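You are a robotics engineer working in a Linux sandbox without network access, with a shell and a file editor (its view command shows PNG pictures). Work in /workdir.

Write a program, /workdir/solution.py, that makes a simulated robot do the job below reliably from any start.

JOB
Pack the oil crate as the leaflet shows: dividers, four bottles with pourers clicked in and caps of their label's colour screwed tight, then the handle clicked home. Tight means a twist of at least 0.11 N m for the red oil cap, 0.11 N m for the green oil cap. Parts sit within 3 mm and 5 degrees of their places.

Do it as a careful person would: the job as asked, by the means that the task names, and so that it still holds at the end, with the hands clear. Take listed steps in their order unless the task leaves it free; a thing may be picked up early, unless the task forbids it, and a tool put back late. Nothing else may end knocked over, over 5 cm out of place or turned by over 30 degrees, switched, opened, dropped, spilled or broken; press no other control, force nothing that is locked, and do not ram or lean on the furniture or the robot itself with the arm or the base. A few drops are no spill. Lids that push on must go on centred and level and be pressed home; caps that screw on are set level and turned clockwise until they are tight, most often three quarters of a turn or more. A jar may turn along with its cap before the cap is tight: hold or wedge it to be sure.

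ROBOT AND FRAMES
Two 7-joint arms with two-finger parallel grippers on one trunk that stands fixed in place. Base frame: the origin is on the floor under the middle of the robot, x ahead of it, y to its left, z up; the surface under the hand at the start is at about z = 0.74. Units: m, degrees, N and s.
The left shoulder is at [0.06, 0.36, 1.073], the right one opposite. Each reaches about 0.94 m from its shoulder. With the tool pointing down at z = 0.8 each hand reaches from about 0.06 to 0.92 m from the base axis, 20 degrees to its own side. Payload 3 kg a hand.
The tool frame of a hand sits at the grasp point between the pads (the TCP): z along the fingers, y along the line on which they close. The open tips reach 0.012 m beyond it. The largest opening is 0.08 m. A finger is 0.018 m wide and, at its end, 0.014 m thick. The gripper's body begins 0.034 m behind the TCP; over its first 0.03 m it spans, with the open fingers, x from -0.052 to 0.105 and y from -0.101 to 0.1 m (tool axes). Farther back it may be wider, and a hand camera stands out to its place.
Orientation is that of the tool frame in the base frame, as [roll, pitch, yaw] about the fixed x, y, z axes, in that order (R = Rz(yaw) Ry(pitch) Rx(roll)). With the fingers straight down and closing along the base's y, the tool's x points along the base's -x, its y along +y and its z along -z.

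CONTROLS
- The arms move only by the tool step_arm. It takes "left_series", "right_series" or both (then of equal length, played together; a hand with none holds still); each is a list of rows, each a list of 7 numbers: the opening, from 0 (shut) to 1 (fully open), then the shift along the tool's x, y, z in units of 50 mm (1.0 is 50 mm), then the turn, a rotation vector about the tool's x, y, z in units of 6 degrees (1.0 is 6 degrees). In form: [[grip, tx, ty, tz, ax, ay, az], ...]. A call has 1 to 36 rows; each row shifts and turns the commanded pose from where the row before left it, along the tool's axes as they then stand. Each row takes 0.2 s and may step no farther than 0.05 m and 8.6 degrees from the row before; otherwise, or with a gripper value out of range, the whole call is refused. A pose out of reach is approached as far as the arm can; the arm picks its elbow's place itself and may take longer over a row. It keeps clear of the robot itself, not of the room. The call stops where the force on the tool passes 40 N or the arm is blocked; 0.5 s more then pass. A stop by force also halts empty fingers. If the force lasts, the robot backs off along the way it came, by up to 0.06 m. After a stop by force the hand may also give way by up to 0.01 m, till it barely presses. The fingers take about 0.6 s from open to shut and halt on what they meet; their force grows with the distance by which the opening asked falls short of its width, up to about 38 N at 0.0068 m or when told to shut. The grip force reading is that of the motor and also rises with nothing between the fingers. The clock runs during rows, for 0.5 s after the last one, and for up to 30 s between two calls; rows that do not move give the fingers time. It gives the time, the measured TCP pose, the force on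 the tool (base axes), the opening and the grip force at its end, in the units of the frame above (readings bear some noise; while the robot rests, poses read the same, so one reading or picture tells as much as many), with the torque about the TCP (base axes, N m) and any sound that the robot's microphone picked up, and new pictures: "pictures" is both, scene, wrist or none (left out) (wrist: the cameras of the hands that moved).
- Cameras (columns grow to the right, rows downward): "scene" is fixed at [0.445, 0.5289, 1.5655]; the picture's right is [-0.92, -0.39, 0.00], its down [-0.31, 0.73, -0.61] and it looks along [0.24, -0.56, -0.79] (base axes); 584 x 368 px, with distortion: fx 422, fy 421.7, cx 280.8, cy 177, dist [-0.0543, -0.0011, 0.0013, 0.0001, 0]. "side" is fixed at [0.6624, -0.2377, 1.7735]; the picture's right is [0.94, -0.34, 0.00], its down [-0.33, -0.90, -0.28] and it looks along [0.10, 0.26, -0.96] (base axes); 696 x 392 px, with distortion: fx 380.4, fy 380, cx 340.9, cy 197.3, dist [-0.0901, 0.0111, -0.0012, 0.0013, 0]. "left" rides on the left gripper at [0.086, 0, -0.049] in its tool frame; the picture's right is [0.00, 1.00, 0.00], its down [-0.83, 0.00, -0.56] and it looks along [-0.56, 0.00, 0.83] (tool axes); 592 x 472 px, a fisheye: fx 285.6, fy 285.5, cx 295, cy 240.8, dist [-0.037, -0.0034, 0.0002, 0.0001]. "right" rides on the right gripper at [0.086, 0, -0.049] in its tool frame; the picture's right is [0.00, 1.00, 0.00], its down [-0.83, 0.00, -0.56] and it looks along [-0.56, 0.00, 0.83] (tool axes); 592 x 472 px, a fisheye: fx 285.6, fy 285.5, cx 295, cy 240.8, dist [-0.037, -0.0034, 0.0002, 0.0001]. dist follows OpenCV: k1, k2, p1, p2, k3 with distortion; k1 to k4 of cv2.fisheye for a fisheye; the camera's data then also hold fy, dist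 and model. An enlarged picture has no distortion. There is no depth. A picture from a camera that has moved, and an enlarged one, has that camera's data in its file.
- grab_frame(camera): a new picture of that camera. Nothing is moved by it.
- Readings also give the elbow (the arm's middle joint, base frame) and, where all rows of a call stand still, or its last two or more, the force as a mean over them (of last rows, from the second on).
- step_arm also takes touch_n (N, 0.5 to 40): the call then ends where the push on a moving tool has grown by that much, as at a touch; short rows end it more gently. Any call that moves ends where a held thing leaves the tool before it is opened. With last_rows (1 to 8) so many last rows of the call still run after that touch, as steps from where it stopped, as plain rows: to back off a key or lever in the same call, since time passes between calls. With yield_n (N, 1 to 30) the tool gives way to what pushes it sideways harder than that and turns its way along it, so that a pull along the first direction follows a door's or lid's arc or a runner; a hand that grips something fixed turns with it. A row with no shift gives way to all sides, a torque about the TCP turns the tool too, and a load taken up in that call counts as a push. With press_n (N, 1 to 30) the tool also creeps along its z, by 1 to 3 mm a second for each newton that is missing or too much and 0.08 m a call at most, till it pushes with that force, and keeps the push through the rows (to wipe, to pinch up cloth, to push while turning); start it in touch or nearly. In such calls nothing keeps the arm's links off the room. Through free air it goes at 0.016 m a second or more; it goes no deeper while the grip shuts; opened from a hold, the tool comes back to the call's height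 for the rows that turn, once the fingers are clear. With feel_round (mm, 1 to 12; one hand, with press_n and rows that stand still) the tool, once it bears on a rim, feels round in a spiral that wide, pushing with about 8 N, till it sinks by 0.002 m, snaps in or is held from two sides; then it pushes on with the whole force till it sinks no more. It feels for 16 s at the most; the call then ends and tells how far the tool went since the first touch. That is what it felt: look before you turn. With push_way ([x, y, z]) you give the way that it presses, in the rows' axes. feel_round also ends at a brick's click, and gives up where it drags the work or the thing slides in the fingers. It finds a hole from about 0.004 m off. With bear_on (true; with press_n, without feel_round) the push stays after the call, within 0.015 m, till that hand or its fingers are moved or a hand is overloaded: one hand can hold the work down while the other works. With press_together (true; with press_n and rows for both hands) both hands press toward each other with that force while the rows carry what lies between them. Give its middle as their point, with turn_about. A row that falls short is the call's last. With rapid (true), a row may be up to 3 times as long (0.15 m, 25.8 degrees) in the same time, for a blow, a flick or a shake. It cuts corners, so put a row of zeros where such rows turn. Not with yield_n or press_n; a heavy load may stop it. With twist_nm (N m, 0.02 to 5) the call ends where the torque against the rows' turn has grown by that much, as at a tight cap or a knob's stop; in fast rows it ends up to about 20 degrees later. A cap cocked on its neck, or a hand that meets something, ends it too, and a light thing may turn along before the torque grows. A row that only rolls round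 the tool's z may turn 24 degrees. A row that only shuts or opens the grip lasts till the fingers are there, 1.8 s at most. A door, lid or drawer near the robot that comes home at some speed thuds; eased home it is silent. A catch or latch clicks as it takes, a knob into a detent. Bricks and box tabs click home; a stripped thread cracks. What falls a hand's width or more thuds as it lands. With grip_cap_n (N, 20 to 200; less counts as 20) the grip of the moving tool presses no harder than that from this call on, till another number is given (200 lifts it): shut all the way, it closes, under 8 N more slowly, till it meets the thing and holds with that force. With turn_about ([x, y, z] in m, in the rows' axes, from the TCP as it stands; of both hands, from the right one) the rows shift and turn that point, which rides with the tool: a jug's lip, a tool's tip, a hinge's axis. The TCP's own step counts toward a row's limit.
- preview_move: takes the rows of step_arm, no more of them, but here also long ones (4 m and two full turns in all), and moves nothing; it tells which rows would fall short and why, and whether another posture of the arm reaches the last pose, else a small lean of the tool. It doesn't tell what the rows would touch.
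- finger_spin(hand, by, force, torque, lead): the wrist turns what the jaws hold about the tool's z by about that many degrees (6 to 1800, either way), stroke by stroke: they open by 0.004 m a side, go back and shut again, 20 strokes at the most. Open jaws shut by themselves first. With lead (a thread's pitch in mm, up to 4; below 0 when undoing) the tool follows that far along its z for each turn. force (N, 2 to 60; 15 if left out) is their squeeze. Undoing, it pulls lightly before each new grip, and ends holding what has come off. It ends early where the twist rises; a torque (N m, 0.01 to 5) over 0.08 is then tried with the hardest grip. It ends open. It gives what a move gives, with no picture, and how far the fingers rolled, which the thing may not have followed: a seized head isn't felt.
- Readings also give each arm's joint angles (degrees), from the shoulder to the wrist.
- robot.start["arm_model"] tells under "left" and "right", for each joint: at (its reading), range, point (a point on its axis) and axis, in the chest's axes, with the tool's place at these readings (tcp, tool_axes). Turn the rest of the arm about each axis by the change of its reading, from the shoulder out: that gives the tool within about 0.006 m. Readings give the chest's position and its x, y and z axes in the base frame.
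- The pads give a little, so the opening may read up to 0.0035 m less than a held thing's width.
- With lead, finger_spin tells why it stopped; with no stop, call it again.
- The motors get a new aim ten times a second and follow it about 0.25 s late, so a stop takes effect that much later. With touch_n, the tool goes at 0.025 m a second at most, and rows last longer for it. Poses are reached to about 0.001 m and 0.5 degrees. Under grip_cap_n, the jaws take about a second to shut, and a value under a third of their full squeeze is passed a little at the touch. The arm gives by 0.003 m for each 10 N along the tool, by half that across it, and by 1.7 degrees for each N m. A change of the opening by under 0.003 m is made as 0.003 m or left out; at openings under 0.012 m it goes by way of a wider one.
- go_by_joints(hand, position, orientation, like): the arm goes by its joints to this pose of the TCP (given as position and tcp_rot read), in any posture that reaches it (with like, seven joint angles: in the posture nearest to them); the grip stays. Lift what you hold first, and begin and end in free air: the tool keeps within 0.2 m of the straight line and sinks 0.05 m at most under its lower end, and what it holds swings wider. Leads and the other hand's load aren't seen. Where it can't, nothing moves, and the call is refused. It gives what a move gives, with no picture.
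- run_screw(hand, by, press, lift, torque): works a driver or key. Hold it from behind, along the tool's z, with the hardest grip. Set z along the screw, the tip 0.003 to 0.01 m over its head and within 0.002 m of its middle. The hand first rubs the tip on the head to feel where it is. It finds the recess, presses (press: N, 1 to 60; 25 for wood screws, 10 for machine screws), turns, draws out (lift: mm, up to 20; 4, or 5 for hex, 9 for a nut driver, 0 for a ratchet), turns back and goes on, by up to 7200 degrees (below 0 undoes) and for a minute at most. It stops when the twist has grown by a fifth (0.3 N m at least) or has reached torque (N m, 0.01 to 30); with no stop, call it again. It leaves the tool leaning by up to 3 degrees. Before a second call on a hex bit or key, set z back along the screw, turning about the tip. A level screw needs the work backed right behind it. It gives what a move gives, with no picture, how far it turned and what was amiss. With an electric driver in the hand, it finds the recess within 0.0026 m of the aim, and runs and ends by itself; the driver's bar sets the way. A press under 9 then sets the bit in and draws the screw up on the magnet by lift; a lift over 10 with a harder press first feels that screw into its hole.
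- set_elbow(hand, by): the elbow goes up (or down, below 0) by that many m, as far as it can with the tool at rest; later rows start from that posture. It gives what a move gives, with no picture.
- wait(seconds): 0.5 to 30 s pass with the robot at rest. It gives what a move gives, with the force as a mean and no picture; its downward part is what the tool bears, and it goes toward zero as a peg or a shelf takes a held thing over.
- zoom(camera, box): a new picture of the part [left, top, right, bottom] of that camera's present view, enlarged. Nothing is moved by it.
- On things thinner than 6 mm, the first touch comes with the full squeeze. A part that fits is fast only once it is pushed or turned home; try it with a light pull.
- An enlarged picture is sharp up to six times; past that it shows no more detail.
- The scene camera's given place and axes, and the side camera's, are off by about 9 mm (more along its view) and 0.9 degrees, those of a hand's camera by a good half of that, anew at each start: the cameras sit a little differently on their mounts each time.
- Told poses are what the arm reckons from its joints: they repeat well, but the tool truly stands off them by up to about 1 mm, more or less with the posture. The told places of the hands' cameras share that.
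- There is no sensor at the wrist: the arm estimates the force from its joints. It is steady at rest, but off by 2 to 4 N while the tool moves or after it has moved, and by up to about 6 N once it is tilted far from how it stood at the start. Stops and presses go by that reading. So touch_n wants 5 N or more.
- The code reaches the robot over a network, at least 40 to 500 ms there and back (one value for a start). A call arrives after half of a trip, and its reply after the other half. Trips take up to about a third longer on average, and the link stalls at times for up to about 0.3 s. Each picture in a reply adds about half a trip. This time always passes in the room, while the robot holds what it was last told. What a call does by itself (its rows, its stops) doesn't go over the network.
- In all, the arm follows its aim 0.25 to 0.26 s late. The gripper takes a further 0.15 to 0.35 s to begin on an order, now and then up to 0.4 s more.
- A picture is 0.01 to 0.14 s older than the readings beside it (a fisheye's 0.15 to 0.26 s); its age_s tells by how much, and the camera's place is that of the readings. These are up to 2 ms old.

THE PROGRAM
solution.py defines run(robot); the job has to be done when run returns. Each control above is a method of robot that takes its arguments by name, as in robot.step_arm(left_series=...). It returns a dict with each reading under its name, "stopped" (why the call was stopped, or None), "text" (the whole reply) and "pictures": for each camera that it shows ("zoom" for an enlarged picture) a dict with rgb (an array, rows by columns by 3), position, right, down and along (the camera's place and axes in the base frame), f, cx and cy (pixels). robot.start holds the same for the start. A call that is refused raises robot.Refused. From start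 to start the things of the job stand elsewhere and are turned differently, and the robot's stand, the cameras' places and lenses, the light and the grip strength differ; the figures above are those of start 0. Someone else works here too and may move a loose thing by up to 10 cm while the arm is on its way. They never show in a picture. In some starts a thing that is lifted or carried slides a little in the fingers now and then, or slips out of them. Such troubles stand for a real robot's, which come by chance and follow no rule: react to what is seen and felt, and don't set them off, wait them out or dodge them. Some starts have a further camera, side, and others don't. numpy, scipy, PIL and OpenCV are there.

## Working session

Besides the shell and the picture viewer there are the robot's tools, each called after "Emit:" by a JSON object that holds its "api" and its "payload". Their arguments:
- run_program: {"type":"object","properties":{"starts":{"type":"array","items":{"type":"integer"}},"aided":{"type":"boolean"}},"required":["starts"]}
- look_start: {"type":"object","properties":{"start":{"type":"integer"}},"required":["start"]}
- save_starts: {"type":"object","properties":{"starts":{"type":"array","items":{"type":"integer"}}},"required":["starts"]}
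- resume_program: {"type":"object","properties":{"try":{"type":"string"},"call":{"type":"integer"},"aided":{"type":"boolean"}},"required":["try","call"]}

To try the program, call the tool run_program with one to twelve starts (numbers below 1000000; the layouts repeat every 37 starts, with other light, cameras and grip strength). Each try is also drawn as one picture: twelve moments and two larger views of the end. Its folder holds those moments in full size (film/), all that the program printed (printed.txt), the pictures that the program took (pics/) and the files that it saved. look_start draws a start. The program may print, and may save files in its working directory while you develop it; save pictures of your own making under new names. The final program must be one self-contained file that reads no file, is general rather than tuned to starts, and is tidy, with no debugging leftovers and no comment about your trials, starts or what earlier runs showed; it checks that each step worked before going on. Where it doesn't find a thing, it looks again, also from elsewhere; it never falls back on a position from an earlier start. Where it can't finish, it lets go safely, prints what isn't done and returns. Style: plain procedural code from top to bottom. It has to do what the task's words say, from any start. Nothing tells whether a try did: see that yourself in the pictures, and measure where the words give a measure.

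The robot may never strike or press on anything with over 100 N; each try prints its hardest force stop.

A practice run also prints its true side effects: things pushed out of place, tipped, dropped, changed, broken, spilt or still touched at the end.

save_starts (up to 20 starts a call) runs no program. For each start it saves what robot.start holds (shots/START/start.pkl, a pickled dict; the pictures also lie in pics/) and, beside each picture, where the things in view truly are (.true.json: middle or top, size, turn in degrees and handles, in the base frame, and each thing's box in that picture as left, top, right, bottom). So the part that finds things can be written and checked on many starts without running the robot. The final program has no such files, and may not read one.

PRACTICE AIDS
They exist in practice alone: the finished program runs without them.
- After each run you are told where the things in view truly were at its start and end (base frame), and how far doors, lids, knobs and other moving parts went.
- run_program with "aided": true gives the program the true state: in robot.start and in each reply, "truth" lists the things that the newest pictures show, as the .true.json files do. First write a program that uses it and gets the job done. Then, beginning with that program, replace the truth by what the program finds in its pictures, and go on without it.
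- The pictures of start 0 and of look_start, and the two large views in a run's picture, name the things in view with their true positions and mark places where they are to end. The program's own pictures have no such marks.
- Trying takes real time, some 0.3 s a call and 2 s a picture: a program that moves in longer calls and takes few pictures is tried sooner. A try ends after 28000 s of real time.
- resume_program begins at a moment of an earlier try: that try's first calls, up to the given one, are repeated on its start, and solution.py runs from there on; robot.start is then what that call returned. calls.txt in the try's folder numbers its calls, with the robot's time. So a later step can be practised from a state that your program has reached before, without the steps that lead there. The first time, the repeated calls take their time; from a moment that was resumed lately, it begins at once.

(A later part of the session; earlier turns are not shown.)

```bash
cd /workdir && cat src/f_arm.py src/g_plan.py
```

```text
# ---------------------------------------------------------------- moving the arms

HOME = {"left": (0.45, 0.45, 1.08), "right": (0.45, -0.45, 1.08)}
SIDE = {"left": 1, "right": -1}
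FINGERS_DOWN = frame(turn=(0, 180, 0))
FULL_OPENING = 0.08


class Trouble(Exception):
    """A step went wrong; a fresh look at the table may show how to go on."""


def tool_of(hand):
    pose = frame(world.reading[hand + "_position"])
    pose[:3, :3] = Rotation.from_euler("xyz", world.reading[hand + "_tcp_rot"], degrees=True).as_matrix()
    return pose


def width_of(hand):
    return world.reading[hand + "_gripper_width"]


def held_by(hand):
    return next((thing for thing in world.things if thing.holder == hand), None)


def call(control, **arguments):
    """Uses one of the robot's controls, keeps its readings, and notices when a held thing is gone."""
    reply = getattr(world.robot, control)(**arguments)
    world.reading.update(reply)
    for hand in HANDS:
        moved = hand + "_series" in arguments or arguments.get("hand") == hand
        if moved and (reply["stopped"] or "press_n" in arguments or control == "finger_spin"):
            world.aim[hand] = tool_of(hand)
    for hand in HANDS:
        thing = held_by(hand)
        if thing:
            thing.pose = tool_of(hand) @ thing.grip
            if width_of(hand) < 0.5 * world.held_width[hand]:
                thing.holder = None
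                raise Trouble(f"the {thing.kind} slipped out of the {hand} hand")
    return reply


def tool_pose(place, yaw, lean=(0, 0, 0)):
    """At yaw 0 the fingers close along y with the camera toward the robot; lean is a level rotation vector."""
    return frame(place, lean) @ upright(0, 0, 0, yaw) @ FINGERS_DOWN


def middle_yaw(hand, place):
    """The yaw at which the wrist's last joint is in the middle of its range."""
    return bearing(place - SHOULDER[hand]) - 45 * SIDE[hand]


def angles_of(hand, pose):
    axis = np.cross(-UP, pose[:3, 2])
    lean = axis / (np.linalg.norm(axis) + 1e-12) * (180 - tilt_of(pose))
    middle = middle_yaw(hand, pose[:3, 3])
    return middle + wrap(yaw_of(frame(turn=-lean) @ pose @ FINGERS_DOWN) - middle), lean


def spare_reach(hand, pose):
    """How much farther from the shoulder the wrist could be."""
    along = pose[:3, 2]
    flange = pose[:3, 3] - 0.207 * along - SHOULDER[hand]
    return 0.719 - np.hypot(flange @ along, np.linalg.norm(np.cross(flange, along)) - 0.088)


def steps_between(hand, start, goal, stride):
    (yaw, lean), (last_yaw, last_lean) = angles_of(hand, start), angles_of(hand, goal)
    way = goal[:3, 3] - start[:3, 3]
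    count = int(max(np.linalg.norm(way) / stride, (abs(last_yaw - yaw) + np.linalg.norm(last_lean - lean)) / 8)) + 1
    return [tool_pose(start[:3, 3] + part * way, yaw + part * (last_yaw - yaw), lean + part * (last_lean - lean))
            for part in np.arange(1, count + 1) / count]


def still(hand, count):
    return [[world.opening[hand] / FULL_OPENING, 0, 0, 0, 0, 0, 0]] * count


def rows_along(hand, poses):
    steps = [inverse(last) @ pose for last, pose in zip([world.aim[hand]] + poses, poses)]
    return [[float(value) for value in (world.opening[hand] / FULL_OPENING, *step[:3, 3] / 0.05, *turn_of(step) / 6)] for step in steps]


def poses_through(hand, goals, stride):
    """Steps that lead from the present aim through the poses, with a pause at each corner."""
    poses = []
    for goal in goals:
        poses += poses[-1:] + steps_between(hand, poses[-1] if poses else world.aim[hand], goal, stride)
    return poses


def rows_through(hand, goals, stride=0.04):
    return rows_along(hand, poses_through(hand, goals, stride))


def play(series, pictures="none", **options):
    """Plays rows for one hand or both; returns the last reply."""
    count = max(map(len, series.values()))
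    for first in range(0, count, 36):
        parts = {hand: (rows + still(hand, count))[:count][first:first + 36] for hand, rows in series.items()}
        for hand, rows in parts.items():
            for row in np.array(rows):
                world.aim[hand] = world.aim[hand] @ frame(0.05 * row[1:4], 6 * row[4:])
        reply = call("step_arm", **{hand + "_series": rows for hand, rows in parts.items()}, **options,
                     pictures=pictures if first + 36 >= count else "none")
        if reply["stopped"] and not options:
            raise Trouble(f"the arm was stopped: {reply['stopped']}")
        if reply["stopped"]:
            break
    return reply


def is_at(hand, goal):
    miss = inverse(tool_of(hand)) @ goal
    return np.linalg.norm(miss[:3, 3]) < 0.0025 and np.linalg.norm(turn_of(miss)) < 1.2


def move(hand, *goals, stride=0.04, pictures="none"):
    """Moves through the poses and makes sure that the last one is reached."""
    for _ in range(3):
        reply = play({hand: rows_through(hand, goals, stride) + still(hand, 2 * (pictures != "none"))}, pictures)
        if not goals or is_at(hand, goals[-1]):
            return reply
        world.aim[hand], goals = tool_of(hand), goals[-1:]
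    raise Trouble(f"the {hand} arm doesn't reach its aim")


def can_reach(hand, *goals):
    poses = poses_through(hand, goals, 0.04)
    rows = rows_along(hand, poses[::-(len(poses) // 36 + 1)][::-1])
    return "short" not in world.robot.preview_move(**{hand + "_series": rows})["text"]


def feel(hand, by, force):
    """Moves slowly till something is touched; tells whether it was."""
    return bool(play({hand: rows_through(hand, [shifted(world.aim[hand], by)], 0.004)}, touch_n=force)["stopped"])


def lift(hand, height):
    play({hand: rows_through(hand, [shifted(world.aim[hand], height * UP)], 0.02)})


def is_held_up(hand):
    return tool_of(hand)[2, 3] - world.aim[hand][2, 3] > 0.0016


def wiggle(hand):
    """Slides the tool round in a small level spiral and back to its middle."""
    spiral = [shifted(world.aim[hand], 0.000125 * k * heading(40 * k)) for k in (*range(4, 25), 12, 0)]
    play({hand: rows_along(hand, spiral)})


def set_opening(hand, opening):
    world.opening[hand] = min(opening, FULL_OPENING)
    play({hand: still(hand, 1)})


def view_from(hand, picture):
    return make_view(hand, picture, world.reading[hand + "_position"], width_of(hand))


def look(hand, *goals):
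    """Moves through the poses, if any, and takes a picture at rest."""
    return view_from(hand, move(hand, *goals, pictures="wrist")["pictures"][hand])


def enlarge(view, points):
    """A new, enlarged picture of these points from where the view was taken."""
    spots, size = project(view, points), vec(*view.image.shape[1::-1])
    half = np.clip(np.ptp(spots, axis=0).max() / 2 + 12, 45, 200)
    middle = np.clip((spots.min(0) + spots.max(0)) / 2, half, size - half)
    box = [int(value) for value in (*(middle - half), *(middle + half))]
    return view_from(view.hand, call("zoom", camera=view.hand, box=box)["pictures"]["zoom"])


# ---------------------------------------------------------------- choosing grips and ways

# For each family: how wide it is between the pads, and how much wider the fingers open around it.
GRIP_WIDTH = {"crate": 0.0088, "divider": 0.005, "bottle": 0.026, "pourer": 0.012, "cap": 0.032, "handle": 0.013}
GRIP_PLAY = {"crate": 0.016, "divider": 0.024, "bottle": 0.016, "pourer": 0.014, "cap": 0.016, "handle": 0.016}
RELEASE_PLAY = 0.008

# Where along its axis a toppled thing is held, and how wide it is there.
TOPPLED_GRIP = {"bottle": (0.12, 0.026), "pourer": (0.0103, 0.022), "cap": (0.015, 0.032)}


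def hand_boxes(opening):
    """Low and high corners of the boxes that make up the half of a hand on its +y side."""
    half = opening / 2
    return np.array([[(-0.0095, half, -0.008), (0.0095, half + 0.0145, 0.012)],
                     [(-0.012, half + 0.004, -0.034), (0.012, half + 0.026, -0.008)],
                     [(-0.026, 0, -0.105), (0.026, 0.103, -0.034)],
                     [(-0.053, 0, -0.09), (0.106, 0.017, -0.034)],
                     [(-0.05, 0, -0.2), (0.05, 0.105, -0.105)]])


def hand_points(opening, step):
    half = np.vstack([grid(*[np.linspace(a, b, int((b - a) / step) + 2) for a, b in box.T]) for box in hand_boxes(opening)])
    return np.vstack([half, half * (1, -1, 1)])


HAND_CORNERS = hand_points(0.04, 1)


def obstacles(*ignored):
    """Points of all that stands around, and the thing to which each belongs."""
    things = [thing for thing in world.things if not thing.holder and thing not in ignored]
    clouds = [world.fixtures] + [cloud_of(thing) for thing in things]
    return np.vstack(clouds), np.repeat(np.array([None] + things), [len(cloud) for cloud in clouds])


def is_toppled(thing):
    return family(thing) in TOPPLED_GRIP and tilt_of(thing.pose) > 20


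def can_park(thing):
    return thing is not None and not thing.seat and family(thing) in TOPPLED_GRIP


def rate(hand, tool, opening, around):
    """The cost of a tool pose, and the loose things that would have to make way for it."""
    place = tool[:3, 3]
    yaw, _ = angles_of(hand, tool)
    spare, off_middle = spare_reach(hand, tool), abs(yaw - middle_yaw(hand, place))
    if spare < 0.004 or off_middle > 150 or SIDE[hand] * place[1] < -0.25:
        return np.inf, set()
    corners = apply(tool, HAND_CORNERS)
    if (corners[:, 2] - level_at(corners)).min() < 0.0005:
        return np.inf, set()
    points, owners = around
    local = apply(inverse(tool), points)
    local[:, 1] = abs(local[:, 1])
    near = (abs(local[:, :2]).max(1) < 0.13) & (local[:, 2] < 0.03)
    boxes, local = hand_boxes(opening)[:, :, None], local[near]
    gaps = np.linalg.norm(np.maximum(boxes[:, 0] - local, local - boxes[:, 1]).clip(0), axis=2).min(0)
    blockers = set(filter(can_park, set(owners[near][gaps < 0.004])))
    gap = gaps[[owner not in blockers for owner in owners[near]] if blockers else ...].min(initial=1)
    if gap < 0.001:
        return np.inf, set()
    cost = ramp(gap, 0.016, 0.004) + 6 * ramp(gap, 0.004, 0.001) + ramp(spare, 0.02, 0.004) + 0.4 * (off_middle / 150) ** 2
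    return cost + 3 * len(blockers), blockers


def way_to_hold(hold, width, cost=0.0, lean=np.eye(4), rest=np.eye(4)):
    """The tool's pose in a thing's axes; the thing may have to follow a lean of the tool, and may be put down at a slant."""
    return SimpleNamespace(hold=hold, width=width, cost=cost, lean=lean, rest=rest)


def toppled_holds(thing):
    """Holds from the side of the thing's top, each with the least slant at which it can then be put down."""
    (height, width), tilt = TOPPLED_GRIP[family(thing)], tilt_of(thing.pose)
    upward = thing.pose[2, :3]
    spins = [bearing(-upward)] if tilt < 170 else range(0, 360, 30)
    rests = [resting(thing.kind, (0, slant, 0)) for slant in np.arange(0, tilt + 2, 2)]
    ways = []
    for spin, pitch, yaw, beyond in grid(spins, span(54, 3), (0, 180), (0, 0.003, 0.006)):
        hold = frame((0, 0, height), (0, pitch - tilt, 0)) @ tool_pose((0, 0, beyond), yaw)
        rest = next((rest for rest in rests if apply(rest @ hold, HAND_CORNERS)[:, 2].min() > 0.002), None)
        if rest is not None:
            spun = upright(0, 0, 0, spin)
            steepest = max(abs(pitch), abs(pitch - tilt + tilt_of(rest)))
            ways.append(way_to_hold(spun @ hold, width, 0.15 * tilt_of(rest) + 0.02 * steepest + 50 * beyond, rest=rest @ inverse(spun)))
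    return ways


def holds(thing):
    width = GRIP_WIDTH[family(thing)]
    if is_toppled(thing):
        return toppled_holds(thing)
    if family(thing) == "crate":
        return [way_to_hold(upright(0, 0, 0, side) @ tool_pose((0.0556, along, 0.058), yaw), width)
                for side, along, yaw in grid(range(0, 360, 90), (-0.027, 0.027), (90, -90))]
    if family(thing) == "divider":
        top = frame((0, 0, 0.047)) if tilt_of(thing.pose) < 90 else frame((0, 0, 0.009), (180, 0, 0))
        ways = [way_to_hold(top @ tool_pose((along, 0, 0), yaw), width, 60 * abs(along) + 0.2 * abs(roll),
                            frame((0, 0, 0.041), (roll, 0, 0)) @ frame((0, 0, -0.041)))
                for along, yaw, roll in grid((0, -0.016, 0.016), (0, 180), span(14, 2))]
        return [way for way in ways if tilt_of(thing.pose @ way.hold @ way.lean) > 173]
    if family(thing) == "handle":
        return [way_to_hold(tool_pose((0, 0, 0.15), yaw, (roll, 0, 0)), width, 0.15 * abs(roll)) for yaw, roll in grid((0, 180), span(24, 3))]
    height = {"bottle": 0.121, "pourer": 0.025, "cap": 0.027}[family(thing)]
    return [way_to_hold(tool_pose((0, 0, height), yaw) @ frame(turn=(0, pitch, 0)), width, 0.6 * abs(pitch))
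            for yaw, pitch in grid(range(0, 360, 15), span(14, 7))]


def pick_options(hand, thing):
    """The ways in which this hand can take the thing, cheapest first."""
    around, options = obstacles(thing), []
    for way in sorted(holds(thing), key=lambda way: way.cost):
        if options and way.cost > min(option.cost for option in options) + 4:
            break
        pick = thing.pose @ way.hold @ way.lean
        cost, blockers = rate(hand, pick, way.width + GRIP_PLAY[family(thing)], around)
        if cost < np.inf:
            options.append(SimpleNamespace(**{**vars(way), "cost": way.cost + cost}, hand=hand, thing=thing, pick=pick, blockers=blockers))
    return sorted(options, key=lambda option: option.cost)[:4 if is_round(thing) else 30]


def all_pick_options(thing):
    return sorted((option for hand in HANDS for option in pick_options(hand, thing)), key=lambda option: option.cost)


def plan_move(options, targets, ignored=()):
    """The cheapest pick together with a way to put the thing at one of the target poses, or None."""
    best = None
    for option in options:
        hand, around = option.hand, obstacles(option.thing, *ignored)
        for target in targets:
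            if best and option.cost >= best.cost:
                break
            put = target @ option.rest @ option.hold
            cost, blockers = rate(hand, put, option.width + RELEASE_PLAY, around)
            cost += option.cost + abs(angles_of(hand, put)[0] - angles_of(hand, option.pick)[0]) / 900
            if cost < (best.cost if best else np.inf):
                best = SimpleNamespace(**{**vars(option), "cost": cost, "blockers": option.blockers | blockers},
                                       target=target @ option.rest, put=put)
    return best


def turned_alike(pose, step):
    return [pose @ upright(0, 0, 0, yaw) for yaw in range(0, 360, step)]


def within_reach(hand, tool):
    toward = heading(bearing(SHOULDER[hand] - tool[:3, 3]))
    while spare_reach(hand, tool) < 0.004:
        tool = shifted(tool, 0.003 * toward)
    return tool


def route(hand, goal):
    """Poses that lead to the goal: up, across above all that stands between, and down."""
    start, held = world.aim[hand], held_by(hand)
    origin = vec(AREA[0][0] - 0.3, AREA[1][0] - 0.3)
    heights = np.full((260, 400), TRAY, np.float32)

    def cells(points):
        return tuple(np.clip(((points[:, :2] - origin) / 0.005).astype(int), 0, np.array(heights.shape) - 1).T)

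    points = obstacles()[0]
    np.maximum.at(heights, cells(points), points[:, 2])
    heights = cv2.dilate(heights, cv2.getStructuringElement(cv2.MORPH_ELLIPSE, (9, 9)))
    body = hand_points(max(width_of(hand), world.opening[hand]), 0.015)
    if held:
        body = np.vstack([body, apply(held.grip, SHAPES[held.kind].cloud)])
    top = max(start[2, 3], goal[2, 3])
    for pose in [start] + steps_between(hand, start, goal, 0.015):
        points = apply(pose, body)
        top = max(top, pose[2, 3] + (heights[cells(points)] + 0.015 - points[:, 2]).max())
    return [within_reach(hand, shifted(pose, (top - pose[2, 3]) * UP)) for pose in (start, goal) if top > pose[2, 3] + 0.001] + [goal]
```

```bash
cd /workdir && cat src/h_look.py; cat dev/hook.py
```

```text
# ---------------------------------------------------------------- keeping track of things

# Poses of the right hand for looking over the table (x, y, yaw, lean); the left hand mirrors them.
SURVEY = [(0.66, -0.34, -75, (0, 0, 0)), (0.60, -0.32, 0, (0, 15, 0)), (0.80, -0.32, 0, (0, -12, 0)),
          (0.70, -0.28, 80, (15, 0, 0)), (0.76, -0.32, 170, (0, 0, 0))]

# How far a held thing is searched for, and how far it is likely to be, from where it was: shifts and turns in the tool's axes.
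GRIP_RANGES = {"divider": (0.005, 0, 0.006, 0, 10, 0), "bottle": (0, 0, 0.005, 3, 8, 6), "pourer": (0.003, 0, 0.004, 0, 12, 0),
               "cap": (0.003, 0, 0.005, 0, 10, 0), "handle": (0.006, 0, 0, 8, 5, 0)}
GRIP_SPREADS = {"divider": (0.002, 0.0002, 0.002, 0.3, 3, 0.3), "bottle": (0.001, 0.0003, 0.002, 1, 2, 3),
                "pourer": (0.001, 0.0003, 0.001, 1, 3, 0), "cap": (0.001, 0.0003, 0.002, 1, 3, 0),
                "handle": (0.002, 0.0003, 0.001, 4, 2, 0.5)}


def survey(attempt):
    """Pictures of the table from both hands; each further attempt takes them from other places."""
    aside = 0.06 * heading(137 * attempt) * (attempt > 0)
    views = []
    for x, y, yaw, lean in SURVEY:
        goals = {"right": tool_pose(vec(x, y, 1.03) + aside, yaw, lean),
                 "left": tool_pose(vec(x, -0.14 - y, 1.03) + aside, -yaw, vec(*lean) * (-1, 1, 1))}
        series = {hand: rows_through(hand, [within_reach(hand, goals[hand])], 0.045) + still(hand, 2) for hand in HANDS}
        pictures = play(series, "wrist")["pictures"]
        views += [view_from(hand, pictures[hand]) for hand in HANDS]
    return views


def parent_of(seat):
    return seat.below.part if seat.below else world.crate


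def relocate(thing, pose):
    """Notes a thing's new pose, and that of all that is packed in it."""
    change = pose @ inverse(thing.pose)
    for other in world.things:
        if other.seat and parent_of(other.seat) is thing:
            relocate(other, change @ other.pose)
    thing.pose = pose


def put_on_level(thing):
    """Sets the height of a loose thing by the surface on which it rests."""
    gap = level_at(middle_of(thing)) - cloud_of(thing)[:, 2].min()
    if abs(gap) < 0.008:
        relocate(thing, shifted(thing.pose, gap * UP))


def locate(thing, views, shift, turn, rise):
    """Measures a resting thing anew close to where it was; tells whether it is there."""
    pose, quality = fit_resting(thing, views, shift, turn, rise)
    if quality > GOOD_FIT[thing.kind]:
        relocate(thing, pose)
    return quality > GOOD_FIT[thing.kind]


def measure_grip(thing, views):
    """Measures how a thing sits in the fingers; tells whether it was seen."""
    for widening in (1, 3):
        grip, quality, count = fit_pose(thing, views, widening * np.array(GRIP_RANGES[family(thing)]), GRIP_SPREADS[family(thing)], np.eye(4))
        if quality > 0.4 and count > 15:
            thing.grip, thing.pose = grip, tool_of(thing.holder) @ grip
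            return True
    return False


def calibrate(views):
    """Finds out how the hand cameras sit and see, and finds the crate on the way."""
    own = {hand: [view for view in views if view.hand == hand] for hand in HANDS}
    for hand in HANDS:
        calibrate_on_fingers(hand, own[hand])
        measure_wood(hand, own[hand])
    if find_missing(views, "crate"):
        world.crate = world.things[0]
        for hand in HANDS:
            calibrate_on_crate(hand, own[hand])


def find_crate_again(views, area):
    """Looks for a crate that has been moved, with all that is in it; tells whether it was found."""
    crate, things = world.crate, world.things
    world.things = [thing for thing in things if thing.holder]
    found = find_missing(views, "crate", area)
    world.things = things
    if found:
        relocate(crate, upright(*found[0].pose[:2, 3], crate.pose[2, 3], yaw_of(crate.pose) + wrap(yaw_of(found[0].pose) - yaw_of(crate.pose), 180)))
    return bool(found) and locate(crate, nearest_views(crate, views, 4), 0.004, 3, 0.002)


def make_way_for(hand):
    for other in world.busy - {hand}:
        move(other, *route(other, tool_pose(HOME[other], 0)))
    world.busy = {hand}


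def inspect(thing):
    """Looks closely, from two sides, at how a thing rests near its place."""
    place = middle_of(thing)
    hand = "left" if place[1] > -0.05 else "right"
    make_way_for(hand)
    world.opening[hand] = FULL_OPENING
    reach = np.linalg.norm(SHAPES[thing.kind].high - SHAPES[thing.kind].low) / 2 + 0.025
    views = []
    for turn in (-50, 50):
        poses = [within_reach(hand, tool_pose(place + rise * UP, middle_yaw(hand, place) + turn)) for rise in np.arange(0.06, 0.25, 0.02)]
        ratings = [rate(hand, pose, FULL_OPENING, obstacles()) for pose in poses]
        pose = next((pose for pose, (cost, blockers) in zip(poses, ratings) if cost < 2 and not blockers), poses[-1])
        views.append(enlarge(look(hand, *route(hand, pose)), place + grid(*[span(reach, reach)] * 2, [0])))
    world.things.remove(thing)
    found = find_missing(views, thing.kind, around(place, reach + 0.02))
    if not found:
        raise Trouble(f"the {thing.kind} can't be made out")
    put_on_level(found[0])


def take_stock(views):
    """Brings the list of things up to date; returns the kinds that are still missing."""
    world.trays = find_trays(views, cells_of(AREA)) or world.trays
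    if not locate(world.crate, nearest_views(world.crate, views, 4), 0.008, 8, 0.002) and not find_crate_again(views, AREA):
        return ["crate"]
    for thing in list(world.things):
        if thing is not world.crate and not thing.seat and not locate(thing, nearest_views(thing, views, 4), 0.008, 8, 0.002):
            world.things.remove(thing)
    for kind in COUNTS:
        find_missing(views, kind)
    for thing in world.things:
        if not thing.seat:
            put_on_level(thing)
    return [kind for kind in COUNTS if missing_count(kind)]


def look_over_table():
    for hand in HANDS:
        world.opening[hand] = FULL_OPENING
        lift(hand, max(0, 1.03 - tool_of(hand)[2, 3]))
    world.busy = set(HANDS)
    for attempt in range(4):
        views = survey(attempt)
        if not world.crate:
            calibrate(views)
        missing = take_stock(views) if world.crate else ["crate"]
        if not missing:
            break
    else:
        raise Trouble("can't find: " + ", ".join(missing))
    if not world.stands:
        world.stands = [(thing.pose.copy(), *STANDS[thing.kind]) for thing in world.things if thing.kind in STANDS]
    map_table(views)
    for thing in list(filter(is_toppled, world.things)):
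        inspect(thing)
# ======== dev hook ========
import pickle,copy,time,traceback,base64
np.set_printoptions(linewidth=220,suppress=True,precision=2)
DEV=SimpleNamespace(n=0,truth={},fits=[],stop=globals().get('STOP_STAGE',9),last=None,t0=time.process_time(),aided=False,events=[])
KINDS={'oil gift crate':'crate','slotted divider':'divider','sesame oil bottle':'red bottle','perilla oil bottle':'green bottle','oil pourer':'pourer','red oil cap':'red cap','green oil cap':'green cap','crate handle':'handle'}
def log(*a):
    with open('log.txt','a') as f: print('%d %.0fs'%(DEV.n,world.reading.get('clock',0)),*a,file=f)
def extra(r): return [l[:110] for l in r['text'].split('\n') if not l.startswith(('clock','left_','right_','chest','left joints','right joints','left ','right '))]
def nearest_truth(kind,p):
    c=[t for t in (DEV.last or []) if KINDS.get(t['name'])==kind]
    return min(c,key=lambda t:np.linalg.norm(t['centre']-p)) if c else None
def err(thing):
    t=nearest_truth(thing.kind,middle_of(thing))
    if not t: return ''
    return 'err %s yaw %.1f tilt %.1f/%s'%(((middle_of(thing)-t['centre'])*1e3).round(1),0 if is_round(thing) else wrap(yaw_of(thing.pose)-t['yaw'],180),tilt_of(thing.pose),t['tilt'])
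class Spy:
    def __init__(s,r): s.r=r;s.start=r.start;s.Refused=r.Refused
    def __getattr__(s,name):
        def f(**k):
            r=getattr(s.r,name)(**k);DEV.n+=1
            if r.get('pictures'):
                for c,p in r['pictures'].items(): p['ref']=(int(p['rgb'][::7,::7].astype(int).sum()),c)
                if 'truth' in r and name!='zoom': DEV.last=r['truth']
            DEV.text=r.get('text','')
            if name!='preview_move':
                h='left' if 'left_series' in k or k.get('hand')=='left' else 'right'
                e=extra(r);o={a:b for a,b in k.items() if 'series' not in a and a not in('pictures','camera','box')}
                if (e or o) and h+'_position' in r: world.reading['clock']=r['clock'];log('   ',h[0],name if name!='step_arm' else '',o,r[h+'_position'],r[h+'_tcp_rot'],'F',r[h+'_wrist_force'],'w',r[h+'_gripper_width'],[x.replace('the force on the tool changed by as much as was asked','TOUCH').split('; the commanded')[0] for x in e])
            return r
        return f
_make_view=make_view
def make_view(hand,picture,place,width):
    v=_make_view(hand,picture,place,width);v.ref=(picture.get('ref'),hand,list(place),width);return v
def snapshot(): return copy.deepcopy({k:(v if k!='things' else v) for k,v in vars(world).items() if k not in('robot','reading')})
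def plain(o,memo):
    if id(o) in memo: return memo[id(o)]
    if isinstance(o,(Thing,SimpleNamespace)):
        n=memo[id(o)]=SimpleNamespace();n.__dict__.update({k:plain(v,memo) for k,v in vars(o).items()});n.is_thing=isinstance(o,Thing);return n
    if isinstance(o,list): return [plain(x,memo) for x in o]
    if isinstance(o,dict): return {k:plain(v,memo) for k,v in o.items()}
    return o.copy() if isinstance(o,(np.ndarray,set)) else o
def unplain(o,memo):
    if id(o) in memo: return memo[id(o)]
    if isinstance(o,SimpleNamespace):
        n=memo[id(o)]=Thing(None,None) if o.is_thing else SimpleNamespace();n.__dict__.update({k:unplain(v,memo) for k,v in vars(o).items() if k!='is_thing'});return n
    if isinstance(o,list): return [unplain(x,memo) for x in o]
    if isinstance(o,dict): return {k:unplain(v,memo) for k,v in o.items()}
    return o
def state(light=False): return plain({k:v for k,v in vars(world).items() if k not in(('robot','reading','room','fixtures') if light else ('robot','reading'))},{})
_fit_pose=fit_pose
def fit_pose(thing,views,ranges,spreads,pivot=None):
    r=_fit_pose(thing,views,ranges,spreads,pivot);DEV.q=r[1:]
    if thing in world.things and len(views)<=2:
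        with open('fits.pkl','ab') as f: pickle.dump(dict(n=DEV.n,world=state(True),i=world.things.index(thing),views=[v.ref for v in views],args=(ranges,spreads,pivot),result=r,truth=DEV.last),f)
    return r
_locate=locate
def locate(thing,views,*a,**k):
    p=thing.pose.copy();DEV.q=(0,0);ok=_locate(thing,views,*a,**k)
    if len(views)<=2 or not ok: log('  locate',thing.kind,ok,'q %.2f n %d'%DEV.q,'moved',((thing.pose[:3,3]-p[:3,3])*1e3).round(1),err(thing))
    return ok
_measure_grip=measure_grip
def measure_grip(thing,views):
    g=thing.grip.copy();ok=_measure_grip(thing,views);c=thing.grip@inverse(g)
    log('  grip',thing.kind,ok,'q %.2f n %d'%DEV.q,'change',(c[:3,3]*1e3).round(1),turn_of(c).round(1),err(thing));return ok
_take=take
def take(plan):
    y,l=angles_of(plan.hand,plan.pick);y2,l2=angles_of(plan.hand,plan.put)
    log('TAKE',plan.hand,plan.thing.kind,plan.pick[:3,3].round(3).tolist(),'yaw %.0f lean %.0f'%(y,np.linalg.norm(l)),'->',getattr(plan,'seat',None) and 'seat' or 'table',plan.put[:3,3].round(3).tolist(),'yaw %.0f lean %.0f cost %.1f'%(y2,np.linalg.norm(l2),plan.cost))
    _take(plan);log('  width',width_of(plan.hand))
_ease=ease_in
def ease_in(hand,goal,entry,within):
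    DEV.w=[];ok=_ease(hand,goal,entry,within);log('  EASE',held_by(hand).kind,ok,'h %.1f'%(height_over(hand,goal)*1e3),'wiggles',DEV.w);return ok
_wiggle=wiggle
def wiggle(hand):
    z=tool_of(hand)[2,3];_wiggle(hand);DEV.w.append('%.4f>%.1f'%(z,(z-tool_of(hand)[2,3])*1e3))
_inspect=inspect
def inspect(thing):
    _inspect(thing);t=world.things[-1];log('INSPECT',t.kind,middle_of(t).round(3).tolist(),'q %.2f'%DEV.q[0],err(t))
_can=can_reach
def can_reach(hand,*g):
    r=_can(hand,*g)
    if not r: log('  cannot reach',DEV.text[:200])
    return r
_stock=take_stock
def take_stock(views):
    m=_stock(views);log('STOCK missing',m,[(t.kind,middle_of(t).round(3).tolist(),round(tilt_of(t.pose))) for t in world.things if not t.seat and (5<tilt_of(t.pose)<175 or abs(cloud_of(t)[:,2].min()-level_at(middle_of(t)))>.002)]);return m
_Tinit=Trouble.__init__
def _ti(s,m): _Tinit(s,m);log('TROUBLE',m)
Trouble.__init__=_ti
class Stop(BaseException): pass
_work_on=work_on
def work_on(seats):
    pickle.dump(state(),open('state%04d.pkl'%DEV.n,'wb'));log('STATE stage',seats[0].stage,'cpu %.0f'%(time.process_time()-DEV.t0))
    if seats[0].stage>=DEV.stop: raise Stop()
    _work_on(seats)
_begin=begin
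def begin(robot):
    _begin(robot)
    if globals().get('RESUME'):
        DEV.n=RESUME[0];vars(world).update(unplain(pickle.loads(base64.b64decode(RESUME[1])),{}))
        real=look_over_table;g=globals()
        def once(): g['look_over_table']=real
        if not globals().get('RELOOK'): g['look_over_table']=once
def verdict(robot):
    T={}
    for c in ('scene','side','left','right'):
        try: r=robot.grab_frame(camera=c)
        except Exception: continue
        for t in r.get('truth',[]): T[t['name'],tuple(t['centre'])]=t
    T=list(T.values());C=[t for t in T if t['name']=='oil gift crate']
    if not C: return
    back=inverse(upright(*C[0]['centre'][:2],.74,C[0]['yaw']));out=[]
    Z={'divider':36,'bottle':72,'pourer':138.5,'cap':139,'handle':116}
    for t in T:
        k=KINDS.get(t['name'],t['name']);f=k.split()[-1]
        if f not in Z: continue
        p=apply(back,t['centre'])*1e3;e=np.r_[abs(p[:2])-(27.25 if f in('bottle','pourer','cap') else 0),p[2]-Z[f]]
        y=0 if f in('cap','pourer') else wrap(t['yaw']-C[0]['yaw'],90 if f=='divider' else 180)
        if abs(e).max()>2.4 or abs(y)>3.5 or 2.5<t['tilt']<177.5: out.append('%s %s y%.0f t%s'%(k,e.round(0),y,t['tilt']) if abs(e).max()<25 else k+' OUT')
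    log('VERDICT',len(T),out);print('VERDICT',len(T),out if len(out)<5 else len(out))
_run=run
def run(robot):
    robot=Spy(robot);DEV.last=robot.start.get('truth')
    try: _run(robot)
    except Stop: pass
    except Exception: log(traceback.format_exc());print(traceback.format_exc()[-600:])
    if 'truth' in robot.start: verdict(robot)
```

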